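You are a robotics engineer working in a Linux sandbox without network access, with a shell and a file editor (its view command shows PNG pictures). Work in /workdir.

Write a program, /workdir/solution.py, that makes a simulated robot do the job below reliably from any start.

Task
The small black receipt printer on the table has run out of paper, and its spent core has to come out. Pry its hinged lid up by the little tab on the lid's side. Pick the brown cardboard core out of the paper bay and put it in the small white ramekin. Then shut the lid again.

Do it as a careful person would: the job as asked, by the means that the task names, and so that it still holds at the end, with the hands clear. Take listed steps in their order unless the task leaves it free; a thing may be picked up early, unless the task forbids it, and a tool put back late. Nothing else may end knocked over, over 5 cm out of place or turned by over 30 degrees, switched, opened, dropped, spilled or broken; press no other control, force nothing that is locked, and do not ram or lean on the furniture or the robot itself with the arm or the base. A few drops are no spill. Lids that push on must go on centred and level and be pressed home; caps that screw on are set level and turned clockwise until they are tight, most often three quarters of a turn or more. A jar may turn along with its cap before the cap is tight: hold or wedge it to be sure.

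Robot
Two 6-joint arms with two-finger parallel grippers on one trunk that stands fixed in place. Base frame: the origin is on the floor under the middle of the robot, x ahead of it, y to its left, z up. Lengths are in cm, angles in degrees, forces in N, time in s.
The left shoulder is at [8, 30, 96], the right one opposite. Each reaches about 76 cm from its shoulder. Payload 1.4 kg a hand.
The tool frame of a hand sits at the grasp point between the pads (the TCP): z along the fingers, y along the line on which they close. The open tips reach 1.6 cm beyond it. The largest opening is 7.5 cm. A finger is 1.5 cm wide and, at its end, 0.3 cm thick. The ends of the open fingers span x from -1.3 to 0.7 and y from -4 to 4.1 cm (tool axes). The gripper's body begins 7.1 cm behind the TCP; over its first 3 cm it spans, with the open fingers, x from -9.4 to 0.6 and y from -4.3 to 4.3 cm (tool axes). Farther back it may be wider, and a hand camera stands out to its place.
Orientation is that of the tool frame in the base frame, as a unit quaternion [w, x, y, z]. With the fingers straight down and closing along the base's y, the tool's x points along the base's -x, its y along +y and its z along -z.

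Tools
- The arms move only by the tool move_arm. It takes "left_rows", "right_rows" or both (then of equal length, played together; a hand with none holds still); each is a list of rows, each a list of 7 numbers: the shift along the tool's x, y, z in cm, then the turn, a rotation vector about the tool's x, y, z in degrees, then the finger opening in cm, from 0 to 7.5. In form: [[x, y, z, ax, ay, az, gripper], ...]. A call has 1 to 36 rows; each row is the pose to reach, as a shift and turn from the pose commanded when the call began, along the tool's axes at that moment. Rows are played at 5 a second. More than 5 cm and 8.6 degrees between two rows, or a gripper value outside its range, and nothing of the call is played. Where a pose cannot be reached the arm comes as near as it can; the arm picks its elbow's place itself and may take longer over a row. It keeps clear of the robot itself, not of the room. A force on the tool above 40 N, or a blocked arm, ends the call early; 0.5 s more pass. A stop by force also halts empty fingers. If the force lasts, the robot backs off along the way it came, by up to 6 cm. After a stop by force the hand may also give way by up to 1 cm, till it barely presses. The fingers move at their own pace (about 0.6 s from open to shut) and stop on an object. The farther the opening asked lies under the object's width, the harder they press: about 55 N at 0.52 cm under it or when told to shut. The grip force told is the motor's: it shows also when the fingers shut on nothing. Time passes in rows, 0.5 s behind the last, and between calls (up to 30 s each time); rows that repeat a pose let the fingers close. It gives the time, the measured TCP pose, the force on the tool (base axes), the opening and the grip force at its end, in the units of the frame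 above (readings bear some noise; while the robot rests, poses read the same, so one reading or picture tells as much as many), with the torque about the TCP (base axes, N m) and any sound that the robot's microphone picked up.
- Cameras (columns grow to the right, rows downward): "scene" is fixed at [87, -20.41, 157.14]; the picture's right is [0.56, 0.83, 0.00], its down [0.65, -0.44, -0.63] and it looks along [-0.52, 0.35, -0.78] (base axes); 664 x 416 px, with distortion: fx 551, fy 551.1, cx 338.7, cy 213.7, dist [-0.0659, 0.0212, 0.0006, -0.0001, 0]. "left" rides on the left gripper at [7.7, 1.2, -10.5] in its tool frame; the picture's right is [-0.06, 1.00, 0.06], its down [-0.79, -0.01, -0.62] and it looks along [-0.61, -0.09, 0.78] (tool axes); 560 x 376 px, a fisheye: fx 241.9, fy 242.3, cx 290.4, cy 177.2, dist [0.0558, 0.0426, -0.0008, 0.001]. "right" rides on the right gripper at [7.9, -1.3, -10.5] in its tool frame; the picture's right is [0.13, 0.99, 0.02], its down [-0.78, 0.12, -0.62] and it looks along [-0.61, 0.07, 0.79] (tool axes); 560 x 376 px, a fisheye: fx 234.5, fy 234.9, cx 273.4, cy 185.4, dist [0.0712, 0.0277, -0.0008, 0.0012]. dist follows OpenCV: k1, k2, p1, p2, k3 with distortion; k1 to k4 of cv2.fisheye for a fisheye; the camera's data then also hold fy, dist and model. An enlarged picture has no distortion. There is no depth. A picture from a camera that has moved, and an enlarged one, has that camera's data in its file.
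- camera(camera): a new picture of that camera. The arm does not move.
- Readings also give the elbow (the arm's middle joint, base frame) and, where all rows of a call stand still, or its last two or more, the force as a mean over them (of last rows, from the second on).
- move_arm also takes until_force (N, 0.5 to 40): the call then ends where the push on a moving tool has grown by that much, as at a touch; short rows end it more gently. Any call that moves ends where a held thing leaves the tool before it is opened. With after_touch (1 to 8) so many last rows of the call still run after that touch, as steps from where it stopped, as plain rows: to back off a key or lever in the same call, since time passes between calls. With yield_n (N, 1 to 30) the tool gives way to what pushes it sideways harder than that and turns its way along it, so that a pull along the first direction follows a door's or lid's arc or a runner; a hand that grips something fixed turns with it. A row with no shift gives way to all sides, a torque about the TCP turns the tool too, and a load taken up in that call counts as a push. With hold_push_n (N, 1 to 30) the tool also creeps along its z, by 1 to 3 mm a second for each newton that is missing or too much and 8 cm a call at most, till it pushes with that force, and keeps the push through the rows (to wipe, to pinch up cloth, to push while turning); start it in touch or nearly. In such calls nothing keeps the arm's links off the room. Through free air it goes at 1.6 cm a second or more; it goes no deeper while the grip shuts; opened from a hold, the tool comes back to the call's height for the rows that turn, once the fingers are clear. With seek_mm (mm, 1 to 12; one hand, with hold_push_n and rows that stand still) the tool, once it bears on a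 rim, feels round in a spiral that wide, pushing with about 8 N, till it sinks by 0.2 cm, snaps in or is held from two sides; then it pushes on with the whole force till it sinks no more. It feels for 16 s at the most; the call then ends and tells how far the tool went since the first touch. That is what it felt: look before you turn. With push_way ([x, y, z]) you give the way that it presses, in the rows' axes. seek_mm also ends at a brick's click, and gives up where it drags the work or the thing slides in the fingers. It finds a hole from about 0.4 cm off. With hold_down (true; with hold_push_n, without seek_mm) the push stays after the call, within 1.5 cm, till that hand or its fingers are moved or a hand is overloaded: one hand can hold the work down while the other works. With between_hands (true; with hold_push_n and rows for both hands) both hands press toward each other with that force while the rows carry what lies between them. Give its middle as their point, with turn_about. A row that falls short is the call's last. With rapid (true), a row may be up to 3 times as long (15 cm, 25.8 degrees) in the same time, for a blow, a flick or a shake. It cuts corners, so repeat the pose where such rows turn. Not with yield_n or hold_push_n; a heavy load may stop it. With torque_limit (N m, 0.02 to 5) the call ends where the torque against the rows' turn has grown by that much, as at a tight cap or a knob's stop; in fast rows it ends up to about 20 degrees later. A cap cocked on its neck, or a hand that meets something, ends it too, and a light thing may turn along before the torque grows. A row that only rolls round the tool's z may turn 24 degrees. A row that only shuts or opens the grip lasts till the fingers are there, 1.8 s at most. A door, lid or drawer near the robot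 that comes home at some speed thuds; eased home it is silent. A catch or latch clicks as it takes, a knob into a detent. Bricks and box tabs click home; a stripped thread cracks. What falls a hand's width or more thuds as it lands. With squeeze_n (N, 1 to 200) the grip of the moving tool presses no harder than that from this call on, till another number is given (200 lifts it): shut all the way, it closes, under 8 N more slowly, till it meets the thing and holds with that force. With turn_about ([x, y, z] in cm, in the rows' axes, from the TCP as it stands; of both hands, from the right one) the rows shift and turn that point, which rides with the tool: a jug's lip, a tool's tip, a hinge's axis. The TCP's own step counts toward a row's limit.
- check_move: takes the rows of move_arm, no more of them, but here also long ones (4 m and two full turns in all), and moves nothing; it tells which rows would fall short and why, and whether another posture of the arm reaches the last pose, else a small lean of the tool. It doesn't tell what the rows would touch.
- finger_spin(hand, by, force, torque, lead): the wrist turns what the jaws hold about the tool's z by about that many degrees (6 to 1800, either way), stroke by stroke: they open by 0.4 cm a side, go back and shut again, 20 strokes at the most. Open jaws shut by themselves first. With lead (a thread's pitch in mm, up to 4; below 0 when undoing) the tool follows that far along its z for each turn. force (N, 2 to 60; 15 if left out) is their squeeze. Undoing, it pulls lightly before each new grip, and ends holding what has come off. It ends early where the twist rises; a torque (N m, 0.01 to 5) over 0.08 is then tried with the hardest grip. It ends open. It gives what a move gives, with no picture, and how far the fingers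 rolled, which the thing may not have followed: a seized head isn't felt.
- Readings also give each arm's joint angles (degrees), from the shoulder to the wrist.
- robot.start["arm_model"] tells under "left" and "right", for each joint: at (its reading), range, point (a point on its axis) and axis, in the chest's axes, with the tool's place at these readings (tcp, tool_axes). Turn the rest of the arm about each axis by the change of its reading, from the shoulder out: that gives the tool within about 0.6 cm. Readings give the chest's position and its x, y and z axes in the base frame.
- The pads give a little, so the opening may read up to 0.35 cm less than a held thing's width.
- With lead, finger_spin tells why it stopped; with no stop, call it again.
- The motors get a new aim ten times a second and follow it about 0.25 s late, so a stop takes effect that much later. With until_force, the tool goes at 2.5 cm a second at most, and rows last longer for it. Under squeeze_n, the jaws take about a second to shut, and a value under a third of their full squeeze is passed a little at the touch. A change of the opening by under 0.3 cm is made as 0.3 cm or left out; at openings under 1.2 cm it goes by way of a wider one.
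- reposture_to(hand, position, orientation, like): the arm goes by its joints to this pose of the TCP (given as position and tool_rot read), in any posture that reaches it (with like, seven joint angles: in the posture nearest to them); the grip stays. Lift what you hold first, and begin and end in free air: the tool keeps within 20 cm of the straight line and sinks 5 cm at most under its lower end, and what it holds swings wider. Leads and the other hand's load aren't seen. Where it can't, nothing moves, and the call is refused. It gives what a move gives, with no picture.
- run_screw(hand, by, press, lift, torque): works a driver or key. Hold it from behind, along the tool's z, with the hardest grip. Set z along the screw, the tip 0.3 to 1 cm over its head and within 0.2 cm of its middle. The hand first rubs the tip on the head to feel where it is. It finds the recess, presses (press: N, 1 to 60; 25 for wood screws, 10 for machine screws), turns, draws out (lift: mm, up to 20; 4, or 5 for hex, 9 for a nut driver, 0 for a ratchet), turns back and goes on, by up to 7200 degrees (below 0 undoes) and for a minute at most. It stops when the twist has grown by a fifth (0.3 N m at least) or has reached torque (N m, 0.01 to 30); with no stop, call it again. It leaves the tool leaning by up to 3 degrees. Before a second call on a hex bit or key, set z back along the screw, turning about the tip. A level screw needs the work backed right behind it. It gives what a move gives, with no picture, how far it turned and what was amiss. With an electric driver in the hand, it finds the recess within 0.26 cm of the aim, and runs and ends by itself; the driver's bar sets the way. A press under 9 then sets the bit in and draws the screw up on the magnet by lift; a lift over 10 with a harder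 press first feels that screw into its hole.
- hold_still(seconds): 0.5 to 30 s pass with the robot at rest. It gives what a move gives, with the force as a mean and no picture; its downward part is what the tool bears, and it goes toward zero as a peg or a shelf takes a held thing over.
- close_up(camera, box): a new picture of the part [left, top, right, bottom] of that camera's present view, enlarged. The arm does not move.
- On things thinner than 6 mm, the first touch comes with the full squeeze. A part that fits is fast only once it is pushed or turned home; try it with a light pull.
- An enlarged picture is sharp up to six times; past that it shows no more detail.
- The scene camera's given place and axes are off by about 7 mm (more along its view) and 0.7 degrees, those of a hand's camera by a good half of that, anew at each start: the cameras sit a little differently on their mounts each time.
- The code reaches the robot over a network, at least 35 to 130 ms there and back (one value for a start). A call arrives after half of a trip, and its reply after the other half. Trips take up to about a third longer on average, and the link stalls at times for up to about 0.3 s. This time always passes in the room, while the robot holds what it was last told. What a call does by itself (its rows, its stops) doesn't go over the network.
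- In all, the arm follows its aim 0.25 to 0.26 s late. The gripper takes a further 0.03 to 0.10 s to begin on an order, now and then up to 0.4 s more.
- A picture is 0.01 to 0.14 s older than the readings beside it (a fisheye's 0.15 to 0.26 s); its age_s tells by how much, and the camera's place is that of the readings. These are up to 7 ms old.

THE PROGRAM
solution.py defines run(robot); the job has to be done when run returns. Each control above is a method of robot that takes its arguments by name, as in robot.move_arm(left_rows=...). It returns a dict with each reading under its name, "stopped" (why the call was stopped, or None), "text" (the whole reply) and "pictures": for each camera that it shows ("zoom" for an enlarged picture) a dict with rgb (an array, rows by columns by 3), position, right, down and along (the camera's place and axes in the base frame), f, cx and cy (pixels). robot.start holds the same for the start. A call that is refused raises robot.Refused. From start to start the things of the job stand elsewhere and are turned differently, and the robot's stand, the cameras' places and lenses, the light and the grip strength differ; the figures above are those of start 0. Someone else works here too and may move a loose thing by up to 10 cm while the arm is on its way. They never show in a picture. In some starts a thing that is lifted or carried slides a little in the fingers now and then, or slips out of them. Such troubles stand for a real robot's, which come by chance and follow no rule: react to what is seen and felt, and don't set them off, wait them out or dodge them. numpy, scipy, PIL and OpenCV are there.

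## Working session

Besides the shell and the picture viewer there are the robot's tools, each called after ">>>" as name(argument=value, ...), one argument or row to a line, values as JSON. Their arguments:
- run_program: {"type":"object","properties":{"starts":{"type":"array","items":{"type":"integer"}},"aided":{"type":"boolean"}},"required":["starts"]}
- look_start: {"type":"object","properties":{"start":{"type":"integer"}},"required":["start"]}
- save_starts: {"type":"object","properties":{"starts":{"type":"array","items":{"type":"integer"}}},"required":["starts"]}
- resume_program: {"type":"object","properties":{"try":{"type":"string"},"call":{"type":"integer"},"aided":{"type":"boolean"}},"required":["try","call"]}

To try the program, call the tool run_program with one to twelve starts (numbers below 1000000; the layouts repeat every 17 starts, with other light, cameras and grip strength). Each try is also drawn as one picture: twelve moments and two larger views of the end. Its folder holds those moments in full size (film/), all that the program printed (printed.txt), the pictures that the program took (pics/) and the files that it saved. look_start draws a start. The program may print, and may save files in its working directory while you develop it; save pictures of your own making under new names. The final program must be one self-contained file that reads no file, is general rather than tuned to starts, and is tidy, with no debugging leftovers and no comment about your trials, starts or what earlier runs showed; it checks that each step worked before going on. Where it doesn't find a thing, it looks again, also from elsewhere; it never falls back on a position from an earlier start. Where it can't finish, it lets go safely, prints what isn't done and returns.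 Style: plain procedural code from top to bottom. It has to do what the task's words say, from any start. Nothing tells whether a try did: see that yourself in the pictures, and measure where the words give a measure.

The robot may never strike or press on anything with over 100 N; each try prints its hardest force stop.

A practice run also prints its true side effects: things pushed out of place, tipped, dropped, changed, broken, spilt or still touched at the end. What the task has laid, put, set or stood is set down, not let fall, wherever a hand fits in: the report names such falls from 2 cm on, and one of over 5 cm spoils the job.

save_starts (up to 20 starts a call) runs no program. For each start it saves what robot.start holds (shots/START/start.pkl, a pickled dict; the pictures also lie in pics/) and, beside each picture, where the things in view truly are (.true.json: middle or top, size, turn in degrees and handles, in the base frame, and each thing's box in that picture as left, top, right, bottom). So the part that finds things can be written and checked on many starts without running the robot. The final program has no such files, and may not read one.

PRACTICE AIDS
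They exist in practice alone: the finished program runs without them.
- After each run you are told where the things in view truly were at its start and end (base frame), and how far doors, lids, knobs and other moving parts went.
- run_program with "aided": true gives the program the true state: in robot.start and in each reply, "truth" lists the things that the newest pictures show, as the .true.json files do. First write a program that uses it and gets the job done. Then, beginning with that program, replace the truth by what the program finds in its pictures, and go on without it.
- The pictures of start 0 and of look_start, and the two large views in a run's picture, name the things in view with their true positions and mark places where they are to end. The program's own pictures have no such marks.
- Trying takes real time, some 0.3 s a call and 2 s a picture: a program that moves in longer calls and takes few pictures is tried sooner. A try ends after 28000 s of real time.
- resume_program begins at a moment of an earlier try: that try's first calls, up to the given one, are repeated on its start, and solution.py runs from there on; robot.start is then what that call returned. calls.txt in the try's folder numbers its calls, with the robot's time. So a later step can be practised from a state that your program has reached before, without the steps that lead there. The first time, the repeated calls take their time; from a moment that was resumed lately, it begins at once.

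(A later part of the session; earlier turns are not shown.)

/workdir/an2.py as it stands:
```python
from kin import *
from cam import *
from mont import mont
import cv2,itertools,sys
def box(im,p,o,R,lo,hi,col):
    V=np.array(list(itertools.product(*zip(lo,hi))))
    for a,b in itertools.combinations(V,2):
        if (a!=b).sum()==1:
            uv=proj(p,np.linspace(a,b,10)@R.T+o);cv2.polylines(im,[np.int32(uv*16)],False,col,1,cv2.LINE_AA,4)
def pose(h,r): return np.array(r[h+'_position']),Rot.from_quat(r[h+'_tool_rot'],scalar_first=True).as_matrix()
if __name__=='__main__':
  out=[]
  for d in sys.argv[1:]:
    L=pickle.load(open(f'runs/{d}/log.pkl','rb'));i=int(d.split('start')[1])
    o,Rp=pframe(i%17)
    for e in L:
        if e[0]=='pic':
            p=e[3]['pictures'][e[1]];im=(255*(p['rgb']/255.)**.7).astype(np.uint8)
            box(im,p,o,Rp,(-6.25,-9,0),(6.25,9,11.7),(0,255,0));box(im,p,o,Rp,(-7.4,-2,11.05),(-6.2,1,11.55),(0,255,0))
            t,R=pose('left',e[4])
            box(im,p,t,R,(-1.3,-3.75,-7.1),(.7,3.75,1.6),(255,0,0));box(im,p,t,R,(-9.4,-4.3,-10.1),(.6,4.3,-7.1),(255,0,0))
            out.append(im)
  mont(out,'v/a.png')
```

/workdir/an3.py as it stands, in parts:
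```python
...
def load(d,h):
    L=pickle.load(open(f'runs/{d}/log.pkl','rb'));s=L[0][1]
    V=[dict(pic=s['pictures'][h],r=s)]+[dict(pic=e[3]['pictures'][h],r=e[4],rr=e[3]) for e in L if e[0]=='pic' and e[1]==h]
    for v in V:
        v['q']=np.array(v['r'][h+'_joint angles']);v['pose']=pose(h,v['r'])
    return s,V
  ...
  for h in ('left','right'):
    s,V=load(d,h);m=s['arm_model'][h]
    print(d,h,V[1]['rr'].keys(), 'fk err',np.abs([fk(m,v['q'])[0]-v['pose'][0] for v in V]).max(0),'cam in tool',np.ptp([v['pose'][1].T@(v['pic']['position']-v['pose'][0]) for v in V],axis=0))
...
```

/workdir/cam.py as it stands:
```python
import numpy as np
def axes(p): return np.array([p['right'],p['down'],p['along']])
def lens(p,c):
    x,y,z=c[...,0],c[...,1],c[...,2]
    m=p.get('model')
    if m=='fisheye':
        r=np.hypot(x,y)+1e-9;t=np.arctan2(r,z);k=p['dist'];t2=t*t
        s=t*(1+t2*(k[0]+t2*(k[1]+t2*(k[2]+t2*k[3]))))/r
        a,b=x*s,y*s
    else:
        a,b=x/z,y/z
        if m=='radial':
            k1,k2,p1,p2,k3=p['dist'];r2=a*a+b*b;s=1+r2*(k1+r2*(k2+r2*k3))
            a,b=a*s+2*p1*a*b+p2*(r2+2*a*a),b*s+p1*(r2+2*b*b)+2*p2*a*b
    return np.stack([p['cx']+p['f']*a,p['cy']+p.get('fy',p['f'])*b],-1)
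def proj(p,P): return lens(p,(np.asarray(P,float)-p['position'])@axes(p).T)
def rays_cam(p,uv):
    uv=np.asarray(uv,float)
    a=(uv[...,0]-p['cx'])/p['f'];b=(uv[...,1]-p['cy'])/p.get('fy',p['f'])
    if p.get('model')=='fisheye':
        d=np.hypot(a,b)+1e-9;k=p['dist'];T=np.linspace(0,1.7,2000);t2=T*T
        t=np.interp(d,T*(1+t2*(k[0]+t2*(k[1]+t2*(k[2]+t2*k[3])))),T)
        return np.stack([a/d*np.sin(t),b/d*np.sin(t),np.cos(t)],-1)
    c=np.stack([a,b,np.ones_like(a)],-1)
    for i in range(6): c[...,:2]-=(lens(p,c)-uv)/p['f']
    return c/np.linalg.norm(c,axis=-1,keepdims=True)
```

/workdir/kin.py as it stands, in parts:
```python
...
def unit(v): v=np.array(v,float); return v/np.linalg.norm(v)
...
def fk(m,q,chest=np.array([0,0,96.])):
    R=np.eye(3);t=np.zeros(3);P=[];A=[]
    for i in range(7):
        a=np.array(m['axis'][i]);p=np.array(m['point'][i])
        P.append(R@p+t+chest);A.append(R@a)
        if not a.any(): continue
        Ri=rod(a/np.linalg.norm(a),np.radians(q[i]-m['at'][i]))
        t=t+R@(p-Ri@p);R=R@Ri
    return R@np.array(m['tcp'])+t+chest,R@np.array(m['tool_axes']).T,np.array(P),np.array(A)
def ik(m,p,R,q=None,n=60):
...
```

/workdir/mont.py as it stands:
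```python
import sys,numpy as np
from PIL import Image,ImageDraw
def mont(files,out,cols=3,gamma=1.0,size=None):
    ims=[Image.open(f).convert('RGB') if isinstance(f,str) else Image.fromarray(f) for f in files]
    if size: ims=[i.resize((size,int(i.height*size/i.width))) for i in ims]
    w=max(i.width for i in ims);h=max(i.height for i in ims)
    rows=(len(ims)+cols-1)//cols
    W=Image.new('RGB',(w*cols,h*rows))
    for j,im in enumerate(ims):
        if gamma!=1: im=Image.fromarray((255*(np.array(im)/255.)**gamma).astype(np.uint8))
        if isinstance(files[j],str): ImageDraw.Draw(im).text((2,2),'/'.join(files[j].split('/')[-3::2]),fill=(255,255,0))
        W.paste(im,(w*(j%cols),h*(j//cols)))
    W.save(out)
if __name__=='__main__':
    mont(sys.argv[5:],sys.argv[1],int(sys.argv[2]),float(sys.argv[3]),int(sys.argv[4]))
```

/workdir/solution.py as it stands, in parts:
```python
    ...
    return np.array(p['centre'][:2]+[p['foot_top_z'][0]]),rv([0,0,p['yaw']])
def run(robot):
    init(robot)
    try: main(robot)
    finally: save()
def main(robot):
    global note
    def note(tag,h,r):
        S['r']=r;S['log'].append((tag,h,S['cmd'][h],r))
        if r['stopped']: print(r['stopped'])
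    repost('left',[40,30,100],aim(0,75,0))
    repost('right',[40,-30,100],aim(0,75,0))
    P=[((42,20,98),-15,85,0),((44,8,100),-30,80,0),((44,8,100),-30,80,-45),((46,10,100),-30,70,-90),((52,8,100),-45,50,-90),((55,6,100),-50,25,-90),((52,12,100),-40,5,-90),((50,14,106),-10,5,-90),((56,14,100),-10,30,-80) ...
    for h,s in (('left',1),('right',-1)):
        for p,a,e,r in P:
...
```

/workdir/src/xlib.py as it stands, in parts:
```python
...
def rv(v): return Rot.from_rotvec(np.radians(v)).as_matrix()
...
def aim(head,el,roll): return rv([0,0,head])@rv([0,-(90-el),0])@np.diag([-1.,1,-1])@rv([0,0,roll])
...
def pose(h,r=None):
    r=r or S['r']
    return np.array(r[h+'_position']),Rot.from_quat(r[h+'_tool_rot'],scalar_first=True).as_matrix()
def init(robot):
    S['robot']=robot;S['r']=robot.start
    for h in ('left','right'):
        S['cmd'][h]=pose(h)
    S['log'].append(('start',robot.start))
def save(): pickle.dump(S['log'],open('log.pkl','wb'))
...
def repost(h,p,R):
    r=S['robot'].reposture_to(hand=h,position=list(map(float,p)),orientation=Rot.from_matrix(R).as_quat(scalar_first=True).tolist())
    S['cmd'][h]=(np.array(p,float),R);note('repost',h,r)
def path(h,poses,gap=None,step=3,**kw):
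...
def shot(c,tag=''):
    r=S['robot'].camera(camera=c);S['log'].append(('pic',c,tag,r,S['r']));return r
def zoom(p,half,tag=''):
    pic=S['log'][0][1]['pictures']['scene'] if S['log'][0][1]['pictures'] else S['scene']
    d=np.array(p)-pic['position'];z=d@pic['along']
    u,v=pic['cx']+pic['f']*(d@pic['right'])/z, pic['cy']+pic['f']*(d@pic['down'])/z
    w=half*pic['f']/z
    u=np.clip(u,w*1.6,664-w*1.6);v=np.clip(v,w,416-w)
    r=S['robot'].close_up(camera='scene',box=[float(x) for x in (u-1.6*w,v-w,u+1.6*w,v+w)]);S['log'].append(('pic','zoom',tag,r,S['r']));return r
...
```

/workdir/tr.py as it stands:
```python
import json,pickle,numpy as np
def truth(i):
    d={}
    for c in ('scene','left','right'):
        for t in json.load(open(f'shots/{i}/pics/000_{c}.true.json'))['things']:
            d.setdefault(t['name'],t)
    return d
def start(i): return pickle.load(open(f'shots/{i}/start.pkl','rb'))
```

```bash
cd /workdir && python3 - <<'E'
from kin import *
np.set_printoptions(precision=2,suppress=True,linewidth=200)
s=start(14);m=s['arm_model']['left'];cam=s['pictures']['scene']['position']
out=[]
for ax,sg in ((1,1),(1,-1),(0,1),(0,-1),(2,-1)):
    best=None
    for p in ([45,10,105],[50,15,105],[40,5,108],[52,20,108],[42,20,108]):
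        p=np.array(p,float);v=unit(p-cam)*sg
        a=unit(np.cross(v,[0,0,1]))
        for t in range(0,360,20):
            b=rv(v*t)@a;c=np.cross(v,b)
            R=np.roll(np.array([v,b,c]).T,ax,1)
            q,e,mg=ik(m,p,R)
            if e<.1 and (best is None or mg>best[0]): best=(mg,p.tolist(),R.round(5).tolist(),q)
    print(ax,sg,best and (best[0],best[1],best[3]))
    if best and best[0]>8: out.append(best[1:3])
open('src/x3.py','w').write('''
def run(robot):
    init(robot)
    try: main(robot)
    finally: save()
def main(robot):
    repost('left',[40,30,104],aim(0,60,0))
    for p,R in %r:
        R=Rot.from_matrix(R).as_matrix()
        repost('left',p,R)
        for g in (7.5,0):
            path('left',[(p,R)]*3,gap=g);zoom(p+R@[-3,0,-9],15);shot('left')
'''%out)
E
cat src/xlib.py src/x3.py > solution.py
```

```text
1 1 None
1 -1 (np.float64(68.17392057126207), [52.0, 20.0, 108.0], array([ 13.86,   1.55,   0.  , 100.22,  19.83,  83.41, -47.45]))
0 1 (np.float64(62.46277786703884), [50.0, 15.0, 105.0], array([16.69,  4.85,  0.  , 98.35, 25.54, 94.89, 45.92]))
0 -1 (np.float64(17.857245731500214), [40.0, 5.0, 108.0], array([ 52.38,  16.12,   0.  ,  74.92,  70.14, 117.89, -92.29]))
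2 -1 None
```

>>> run_program(
  starts=[14],
  aided=true,
)

```text
start 14: the program ran to its end; ended at 16 s after 22 calls; force stops 0; side effects: none; picture: runs/007_start14/film.png
truly, at the start (base frame, cm): receipt printer lid middle [60.1, -5.7, 86.2], turned to -0.0 degrees (shut 0.0, open 95.0); spent roll core middle [60.0, -5.7, 80.2], turned -179.0 degrees; ramekin middle [51.4, 10.2, 77.3], turned 145.0 degrees; napkin middle [37.5, 27.4, 75.3], its own corners [[43.1, 37.4, 75.3], [32.3, 37.3, 75.3], [32.2, 17.6, 75.3], [43.0, 17.6, 75.3]], 100% lying open; receipt printer feed button middle [47.7, -6.0, 82.2], slid to -0.0 (shut 0.0, open 0.2); receipt printer middle [57.0, -5.8, 81.1], turned -89.0 degrees; receipt printer plug middle [68.4, -20.5, 77.4], turned 179.0 degrees; receipt printer cord middle [65.8, -14.6, 77.0]; fork middle [70.3, -19.5, 75.5], turned 1.0 degrees; napkin middle [71.5, -19.1, 75.3], its own corners [[65.9, -29.1, 75.3], [76.7, -29.0, 75.3], [76.8, -9.3, 75.3], [66.0, -9.3, 75.2]], 100% lying open
truly, at the end (base frame, cm): receipt printer lid middle [60.1, -5.7, 86.2], turned to -0.0 degrees (shut 0.0, open 95.0); ramekin middle [51.4, 10.2, 77.3], turned 145.0 degrees; receipt printer feed button middle [47.7, -6.0, 82.2], slid to -0.0 (shut 0.0, open 0.2); receipt printer middle [57.0, -5.8, 81.1], turned -89.0 degrees; receipt printer plug middle [68.4, -20.5, 77.4], turned 179.0 degrees; receipt printer cord middle [65.8, -14.6, 77.0]; fork middle [70.3, -19.5, 75.5], turned 1.0 degrees; napkin middle [71.5, -19.1, 75.3], its own corners [[65.9, -29.1, 75.3], [76.7, -29.0, 75.3], [76.8, -9.3, 75.3], [66.0, -9.3, 75.2]], 100% lying open; napkin middle [37.5, 27.4, 75.3], its own corners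 [[43.1, 37.4, 75.3], [32.3, 37.3, 75.3], [32.2, 17.6, 75.3], [43.0, 17.6, 75.3]], 100% lying open
truly, parts that move: receipt printer lid turns from 0 (shut) to 95 (open) degrees: -0 at the start, -0 to -0 on the way, -0 at the end; receipt printer feed button slides from 0 (shut) to 2 (open) mm: -0 at the start, -0 to -0 on the way, -0 at the end
repost left 1.1 err [ 0.26 -0.14  0.69] [-0.24 -1.43 -0.42] F [-0.6, -1.7, 0.2] gap 7.5 None None -0.0 ([57.0, -5.8, 81.1], -89.0, 0)
repost left 2.2 err [-0.14  0.25  0.42] [-0.17 -0.12  0.44] F [-2.0, 0.7, 0.4] gap 7.5 None None -0.0 ([57.0, -5.8, 81.1], -89.0, 0)
move left 3.4 err [-0.16  0.21  0.42] [-0.17 -0.12  0.44] F [-1.0, -0.2, 0.1] gap 7.5 None None -0.0 ([57.0, -5.8, 81.1], -89.0, 0)
move left 5.5 err [0.02 0.12 0.36] [-0.25 -0.39  0.31] F [0.7, 0.4, 1.9] gap 0.0 None None -0.0 ([57.0, -5.8, 81.1], -89.0, 0)
repost left 7.1 err [-0.09  0.13  0.11] [-0.19 -0.21 -0.18] F [-1.5, 2.3, -0.9] gap 0.0 None None -0.0 ([57.0, -5.8, 81.1], -89.0, 0)
move left 8.7 err [-0.08  0.1   0.09] [-0.18  0.01  0.02] F [-2.6, 2.3, -0.4] gap 7.5 None None -0.0 ([57.0, -5.8, 81.1], -89.0, 0)
move left 10.6 err [-0.07  0.12  0.09] [-0.18  0.01  0.02] F [-1.2, 0.8, -0.1] gap 0.0 None None -0.0 ([57.0, -5.8, 81.1], -89.0, 0)
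repost left 12.5 err [-0.14  0.05 -0.02] [-0.44  0.15 -0.01] F [-2.9, 5.1, -3.7] gap 0.0 None None -0.0 ([57.0, -5.8, 81.1], -89.0, 0)
move left 14.1 err [-0.14  0.05  0.01] [-0.33  0.22 -0.01] F [-0.5, 2.1, -1.1] gap 7.5 None None -0.0 ([57.0, -5.8, 81.1], -89.0, 0)
move left 15.9 err [-0.14  0.04  0.01] [-0.33  0.22 -0.01] F [-0.7, 0.6, -0.7] gap 0.0 None None -0.0 ([57.0, -5.8, 81.1], -89.0, 0)
```

```bash
cd /workdir && cat > an5.py <<'E'
from an2 import *
L=pickle.load(open('runs/007_start14/log.pkl','rb'));out=[]
k=0
for e in L:
    if e[0]=='pic' and e[1]=='zoom':
        p=dict(e[3]['pictures'][e[1]]);t,R=pose('left',e[4])
        s=22
        a,z=np.meshgrid(np.arange(-17*s,14*s)/s,np.arange(-26*s,4*s)/s)
        P=np.stack([a,0*a,z],-1) if k<2 else np.stack([0*a-3,a,z],-1)
        uv=proj(p,P@R.T+t).astype(np.float32)
        im=cv2.remap(p['rgb'],uv[...,0],uv[...,1],cv2.INTER_CUBIC);im=(255*(im/255.)**.7).astype(np.uint8)
        ov=im.copy()
        for x in range(-16,14,2): cv2.line(ov,((x+17)*s,0),((x+17)*s,999),(255,0,0) if x==0 else (0,255,255),1);cv2.putText(im,str(x),((x+17)*s,12),0,.4,(255,255,0))
        for x in range(-24,4,2): cv2.line(ov,(0,(x+26)*s),(999,(x+26)*s),(255,0,0) if x==0 else (0,255,255),1);cv2.putText(im,str(x),(0,(x+26)*s),0,.4,(255,255,0))
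        out.append(cv2.addWeighted(im,.75,ov,.25,0));k+=1
mont(out,'v/a.png')
E
python3 an5.py
```

```text
(no output)
```

View /workdir/v/a.png

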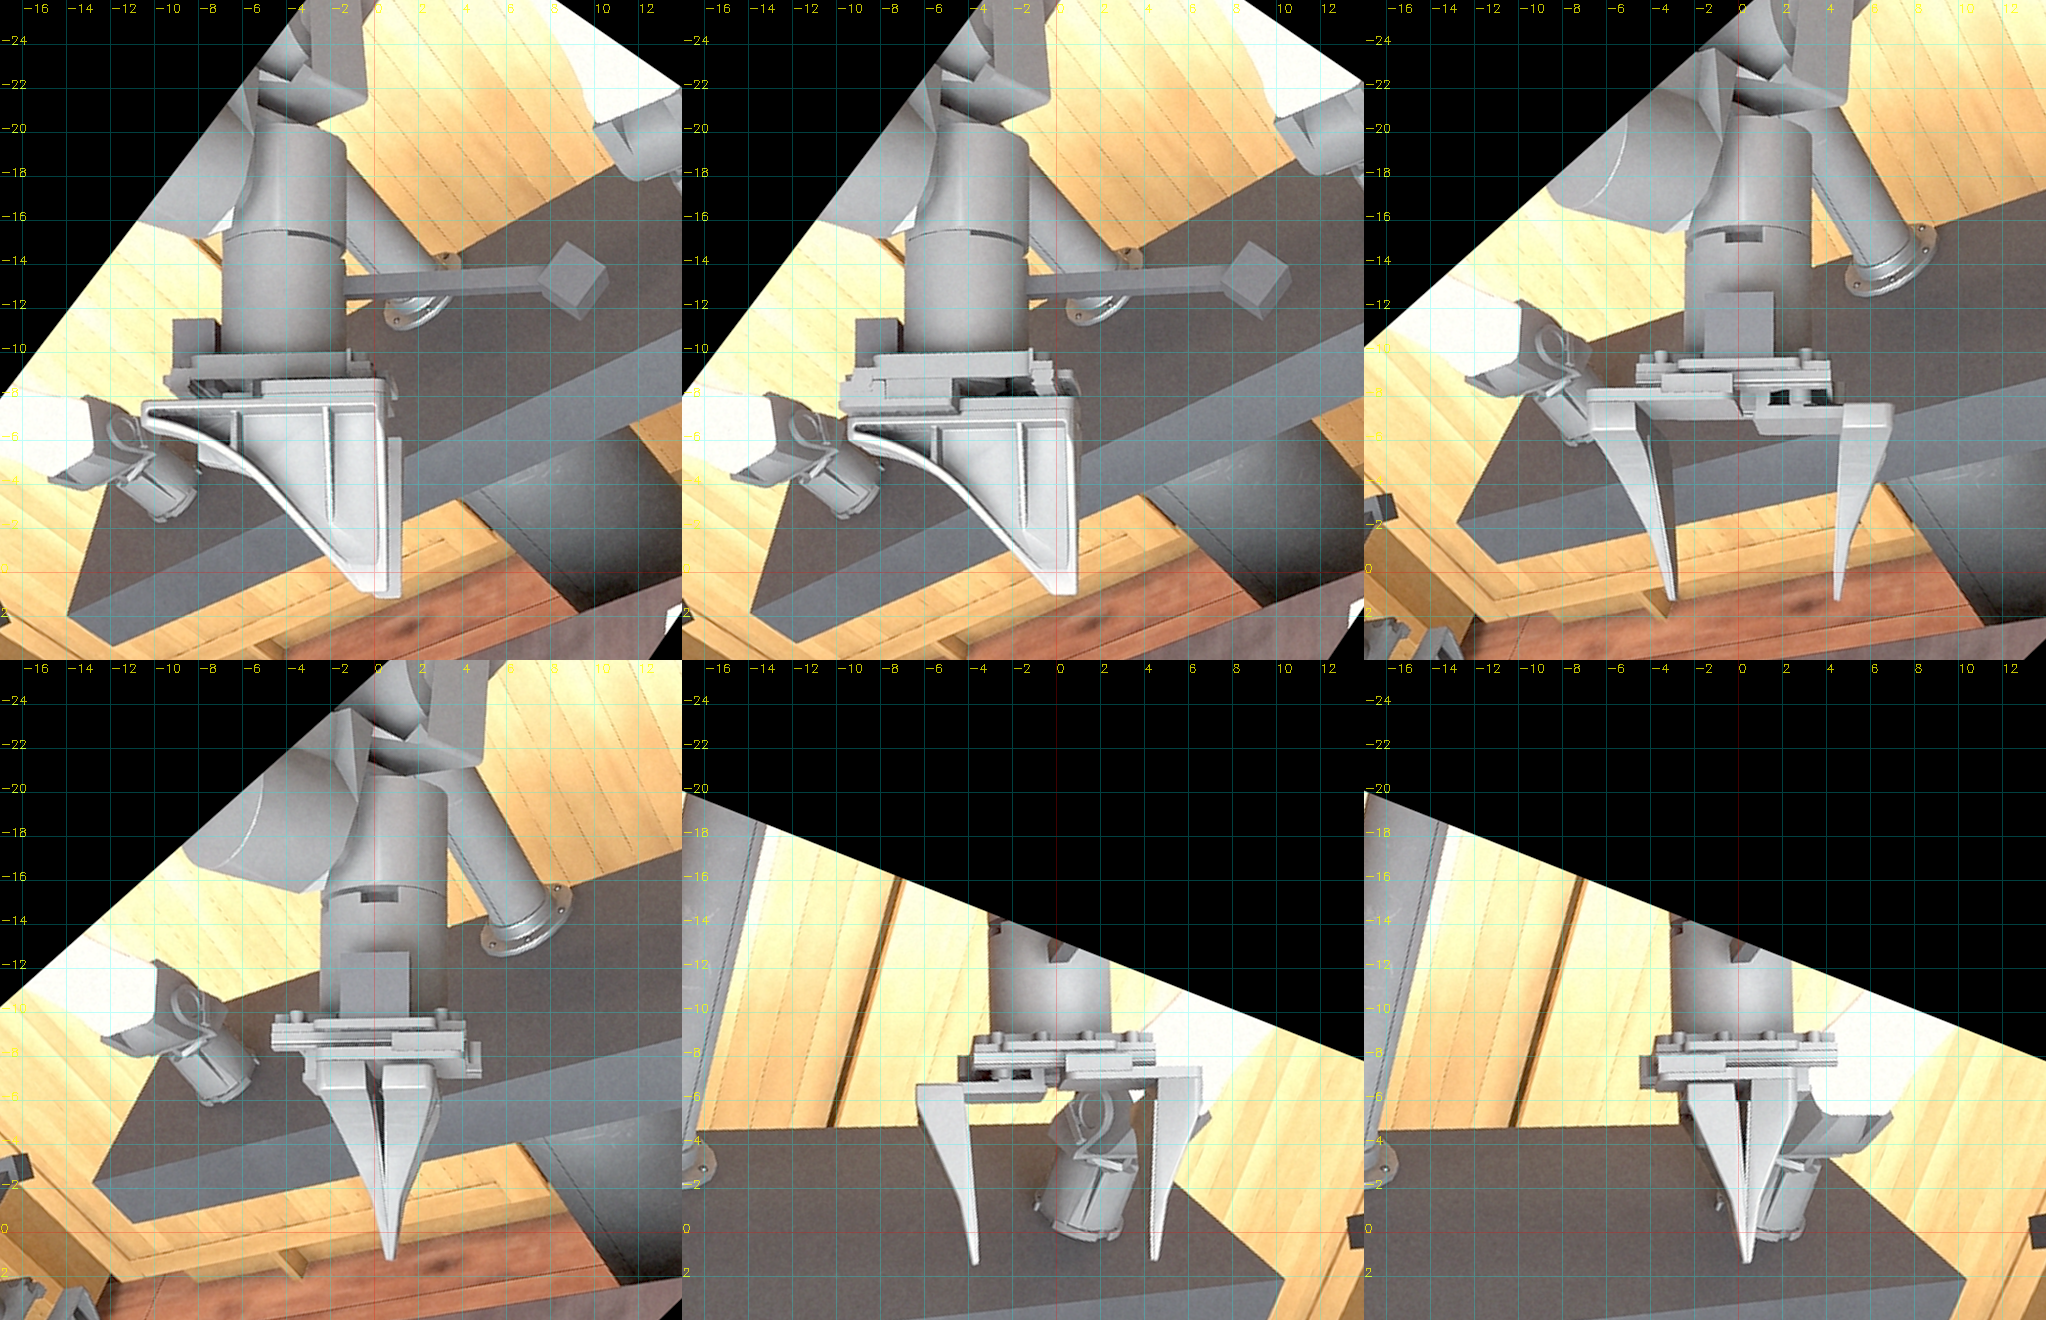

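```bash
cd /workdir && cat > src/a_head.py <<'E'
"""Take the spent core out of the receipt printer, put it in the ramekin and shut the lid again.

The joint readings are some degrees off, so each arm first calibrates itself from its own camera's
pictures. Things are found by fitting their outlines to the pictures. Moves are planned against a
model of the hands and the things, and touch is felt as the lag of the soft arm behind its command.
Lengths are in cm and angles in degrees. A pose is a pair of a position and a rotation matrix.
"""
import itertools

import cv2
import numpy as np
from scipy.spatial.transform import Rotation

HANDS = ("left", "right")
SIDE = {"left": 1, "right": -1}
OTHER = {"left": "right", "right": "left"}
UP = np.array([0.0, 0.0, 1.0])
WIDE = 7.5                               # largest finger opening
JOINTS = [0, 1, 3, 4, 5, 6]              # the readings that belong to real joints


class GiveUp(Exception):
    """A step could not be done."""


# ---------------------------------------------------------------- geometry

def norm(v):
    return np.linalg.norm(v, axis=-1)


def unit(v):
    return np.asarray(v, float) / (norm(v)[..., None] + 1e-12)


def dot(a, b):
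    return (a * b).sum(-1)


def turn(vector):
    """Rotation matrices of rotation vectors."""
    return Rotation.from_rotvec(np.radians(vector)).as_matrix()


def turn_of(matrix):
    """Rotation vectors of rotation matrices."""
    return np.degrees(Rotation.from_matrix(matrix).as_rotvec())


def spin(matrix, v):
    return (matrix @ np.asarray(v, float)[..., None])[..., 0]


def bearing(v):
    return np.degrees(np.arctan2(v[1], v[0]))


def aim(heading, dip, roll):
    """Tool axes with the fingers along a heading and below the horizon; at roll 0 the camera is underneath."""
    return turn([0, 0, heading]) @ turn([0, dip - 90, 0]) @ np.diag([-1.0, 1, -1]) @ turn([0, 0, roll])

E
cat > src/b_arm.py <<'E'

# ---------------------------------------------------------------- arm model

def read_arm(start, hand):
    """All that is known of one arm. offset and mount are its errors, to be found by calibration."""
    model = start["arm_model"][hand]
    chest, axes = np.array(start["chest position"]), np.array(start["chest axes"])
    position, rotation = read_pose(start, hand)
    picture = start["pictures"][hand]
    return {
        "hand": hand,
        "at": np.array(model["at"])[JOINTS],
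        "range": np.array(model["range"])[JOINTS].T,
        "points": np.array(model["point"])[JOINTS] @ axes + chest,
        "axes": unit(np.array(model["axis"])[JOINTS] @ axes),
        "tcp": np.array(model["tcp"]) @ axes + chest,
        "tool": turn(turn_of((np.array(model["tool_axes"]) @ axes).T)),
        "eye": (picture["position"] - position) @ rotation,
        "eye_axes": turn(turn_of(rotation.T @ picture_axes(picture))),
        "offset": np.zeros(6),
        "mount": np.zeros(6),
        "read": np.array(start[hand + "_joint angles"])[JOINTS],
        "command": None,
        "gap": WIDE,
    }


def read_pose(reply, hand):
    return np.array(reply[hand + "_position"]), Rotation.from_quat(np.roll(reply[hand + "_tool_rot"], -1)).as_matrix()


def picture_axes(picture):
    return np.array([picture["right"], picture["down"], picture["along"]]).T


def chain(arm, angles):
    """Tool position and axes, and the joints' points and axes, for one posture or many."""
    angles = np.asarray(angles, float)
    rotation, shift = np.broadcast_to(np.eye(3), angles.shape[:-1] + (3, 3)), 0.0
    points, axes = [], []
    for j, (point, axis) in enumerate(zip(arm["points"], arm["axes"])):
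        points.append(rotation @ point + shift)
        axes.append(rotation @ axis)
        rotation = rotation @ turn(np.multiply.outer(angles[..., j] - arm["at"][j], axis))
        shift = points[-1] - rotation @ point
    return rotation @ arm["tcp"] + shift, rotation @ arm["tool"], np.stack(points, -2), np.stack(axes, -2)


def solve(arm, position, rotation, seed=None):
    """Joint angles for one pose or many, and the room to the nearest joint limit (-1: out of reach)."""
    position = np.asarray(position, float)
    if seed is None:
        seed = np.broadcast_to([0.0, 35, 80, 0, 90, 0], position.shape[:-1] + (6,)).copy()
        seed[..., 0] = -SIDE[arm["hand"]] * bearing((position - arm["points"][0]).T)
        seed[..., 3] = -np.degrees(np.arcsin(np.clip(rotation[..., 2, 2], -1, 1))) - 25
    angles = np.array(seed, float)
    low, high = arm["range"]
    for _ in range(40):
        p, r, points, axes = chain(arm, angles)
        miss = np.concatenate([position - p, 0.35 * turn_of(rotation @ np.swapaxes(r, -1, -2))], -1)
        if norm(miss).max() < 0.003:
            break
        rates = np.concatenate([np.cross(axes, p[..., None, :] - points), 20 * axes], -1)
        normal = rates @ np.swapaxes(rates, -1, -2) + 0.5 * np.eye(6)
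        step = np.degrees(np.linalg.solve(normal, rates @ miss[..., None]))[..., 0]
        angles = np.clip(angles + step / np.maximum(1, np.abs(step).max(-1, keepdims=True) / 15), low, high)
    return angles, np.where(norm(miss) < 0.05, np.minimum(angles - low, high - angles).min(-1), -1)


def misreading(arm, angles):
    """True joint angles less their readings: the offsets and the sag under the hand's weight."""
    p, r, points, axes = chain(arm, angles)
    lever = dot(axes, np.cross((p + r @ [-4.4, 0, -10])[..., None, :] - points, -UP))
    return arm["offset"] + lever * [0, 0.006, 0.006, 0.03, 0.03, 0]


def posture(arm):
    """The true joint angles now."""
    return arm["read"] + misreading(arm, arm["read"])


def tool_pose(arm):
    """The true pose of the tool now."""
    return chain(arm, posture(arm))[:2]


# ---------------------------------------------------------------- moving

def take_reply(world, reply):
    world["reply"] = reply
    for hand in HANDS:
        arm = world[hand]
        rounded = np.array(reply[hand + "_joint angles"])[JOINTS]
        arm["read"] = rounded


def reposture(world, arm, angles):
    """Go to a posture in free air. This also tells exactly which pose is commanded."""
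    command = angles - misreading(arm, angles)
    position, rotation = chain(arm, command)[:2]
    take_reply(world, world["robot"].reposture_to(
        hand=arm["hand"], position=position.tolist(), like=np.insert(command, 2, 0).tolist(),
        orientation=np.roll(Rotation.from_matrix(rotation).as_quat(), 1).tolist()))
    arm["command"] = command


def drive(world, arm, commands, gap=None, pace=3.0, dwell=0, **options):
    """Command a series of joint readings, at `pace` cm a row. False if the robot stopped short."""
    if gap is not None:
        arm["gap"] = float(gap)
    way, last = [], arm["command"]
    for command in commands:
        p, r = chain(arm, np.linspace(last, command, 9))[:2]
        swing = norm(turn_of(r[1:] @ np.swapaxes(r[:-1], 1, 2))).max()
        count = 8 * max(norm(np.diff(p, axis=0)).max() / pace, swing / min(7.5, 3 * pace))
        way += list(np.linspace(last, command, max(1, int(np.ceil(count))) + 1)[1:])
        last = command
    way += [last] * dwell
    for first in range(0, len(way), 20):
        part = np.array(way[first:first + 20])
        p0, r0 = chain(arm, arm["command"])[:2]
        p, r = chain(arm, part)[:2]
        rows = np.column_stack([(p - p0) @ r0, turn_of(r0.T @ r), np.full(len(part), arm["gap"])])
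        take_reply(world, world["robot"].move_arm(**{arm["hand"] + "_rows": rows.tolist()}, **options))
        arm["command"] = part[-1]
        if world["reply"]["stopped"]:
            arm["command"] = arm["read"]
            return False
    return True


def go(world, arm, postures, **options):
    """Move through true postures."""
    postures = np.atleast_2d(postures)
    return drive(world, arm, postures - misreading(arm, postures), **options)


def viewpoint(arm, target, heading, dip, roll, distance):
    """The tool pose that shows a point in the part of the hand's picture that the fingers leave free."""
    sight = aim(heading, dip, roll)
    rotation = sight @ turn([0, 17, 0])
    return target - distance * sight[:, 2] - rotation @ arm["eye"], rotation

E
cat > t1.py <<'E'
exec(open('src/a_head.py').read()+open('src/b_arm.py').read())
from tr import *
np.set_printoptions(precision=1,suppress=True,linewidth=200)
s=start(0);arm=read_arm(s,'left')
for v in [(-45,36,0,38),(-12,36,35,35),(-20,52,-25,31),(-30,58,-85,31),(-22,26,-90,36),(-55,33,-75,32),(-65,42,-15,31)]:
    p,R=viewpoint(arm,np.array([56,0,83.]),*v)
    q,mg=solve(arm,p,R)
    low=min((p+R@x)[2] for x in ([0,4,1.6],[0,-4,1.6],[0,6.3,-5],[0,-6.3,-5],[11,1,-12.6]))
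    print(v,p,q,mg,round(low,1))
print(solve(arm,[36,30,102],aim(-10,60,0)))
E
python3 t1.py
```

```text
(-45, 36, 0, 38) [ 42.2  12.1 101.6] [ 22.8   6.2  94.6  44.3  76.8 -18.1] 43.65640285301044 100.3
(-12, 36, 35, 35) [38.9  0.2 98.6] [ 53.7  24.6  79.4  50.5 123.1   3.7] 37.49896085137478 95.6
(-20, 52, -25, 31) [ 48.6   3.5 100.4] [28.  44.7 38.  74.1 86.  31.4] 13.925074232532566 97.9
(-30, 58, -85, 31) [50.6  7.9 99.7] [14.  31.8 70.1 53.  65.6 69.7] 35.02258872630515 96.3
(-22, 26, -90, 36) [38.3 11.7 94.5] [ 11.8  -4.9 154.1 -31.4  63.9  85.1] 20.876893416527224 90.2
(-55, 33, -75, 32) [50.3 14.7 95.6] [ 1.5 36.6 78.  44.3 38.8 23. ] 36.788288320274354 91.4
(-65, 42, -15, 31) [51.3  9.9 98.8] [ 17.8  46.6  38.7  75.3  64.2 -29.6] 12.71423466533227 96.7
(array([ -1.8, -11.2, 107.7,  54. ,  84.1, -10.3]), array(34.))
```

```bash
cd /workdir && cat > src/x4.py <<'E'
import pickle
SURVEY=[(-45,36,0,38),(-12,36,35,35),(-20,48,-25,31),(-30,58,-85,31),(-24,29,-90,34),(-55,37,-75,32),(-63,39,-15,32)]
PARK=np.array([-5.,-12,100,60,90,0])
def run(robot):
    w={'robot':robot}
    for h in HANDS: w[h]=read_arm(robot.start,h)
    V=[]
    def snap(c):
        V.append(dict(camera=c,picture=robot.camera(camera=c)['pictures'][c],read={h:w[h]['read'] for h in HANDS},gap={h:w[h]['gap'] for h in HANDS},cmd={h:w[h]['command'] for h in HANDS}))
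    for h in HANDS: reposture(w,w[h],PARK)
    snap('scene')
    for h in ('right','left'):
        arm=w[h];s=SIDE[h]
        for a,d,r,l in SURVEY:
            q,mg=solve(arm,*viewpoint(arm,np.array([56,0,83.]),s*a,d,s*r,l))
            ok=go(w,arm,q,pace=4,dwell=1)
            if not ok or mg<5: print(h,mg,w['reply']['stopped'])
            snap(h)
        go(w,arm,PARK,pace=4)
    pickle.dump((robot.start,V),open('views.pkl','wb'))
E
cat src/a_head.py src/b_arm.py src/x4.py > solution.py; python3 - <<'E'
exec(open('solution.py').read())
from tr import *
np.set_printoptions(precision=1,suppress=True,linewidth=200)
s=start(0);arm=read_arm(s,'left');last=PARK
print(chain(arm,PARK)[0])
for v in SURVEY+[None]:
    q,mg=solve(arm,*viewpoint(arm,np.array([56,0,83.]),*v)) if v else (PARK,0)
    p,R=chain(arm,np.linspace(last,q,20))[:2]
    low=min((p+R@x)[:,2].min() for x in ([0,4,1.6],[0,-4,1.6],[0,6.3,-5],[0,-6.3,-5],[11,1,-12.6]))
    print(v,p[-1],q,mg,round(low,1));last=q
E
```

```text
[ 35.7  32.6 106. ]
(-45, 36, 0, 38) [ 42.2  12.1 101.6] [ 22.8   6.2  94.6  44.3  76.8 -18.1] 43.65640285301044 100.3
(-12, 36, 35, 35) [38.9  0.2 98.6] [ 53.7  24.6  79.4  50.5 123.1   3.7] 37.49896085137478 95.6
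(-20, 48, -25, 31) [47.5  3.9 99.8] [28.4 33.4 59.4 59.9 86.7 31.5] 28.08296675943418 95.6
(-30, 58, -85, 31) [50.6  7.9 99.7] [14.  31.8 70.1 53.  65.6 69.7] 35.02258872630515 96.0
(-24, 29, -90, 34) [40.9 11.4 94.6] [ 10.8   0.6 145.1 -23.8  61.6  82.8] 29.944527133554715 90.3
(-55, 37, -75, 32) [50.8 14.  96.7] [ 3.2 39.  69.8 52.  42.3 23.7] 35.98744232244072 90.2
(-63, 39, -15, 32) [50.3 11.2 98.8] [ 16.   37.   56.2  64.9  62.3 -28.5] 23.083085460499532 92.6
None [ 35.7  32.6 106. ] [ -5. -12. 100.  60.  90.   0.] 0 96.7
```

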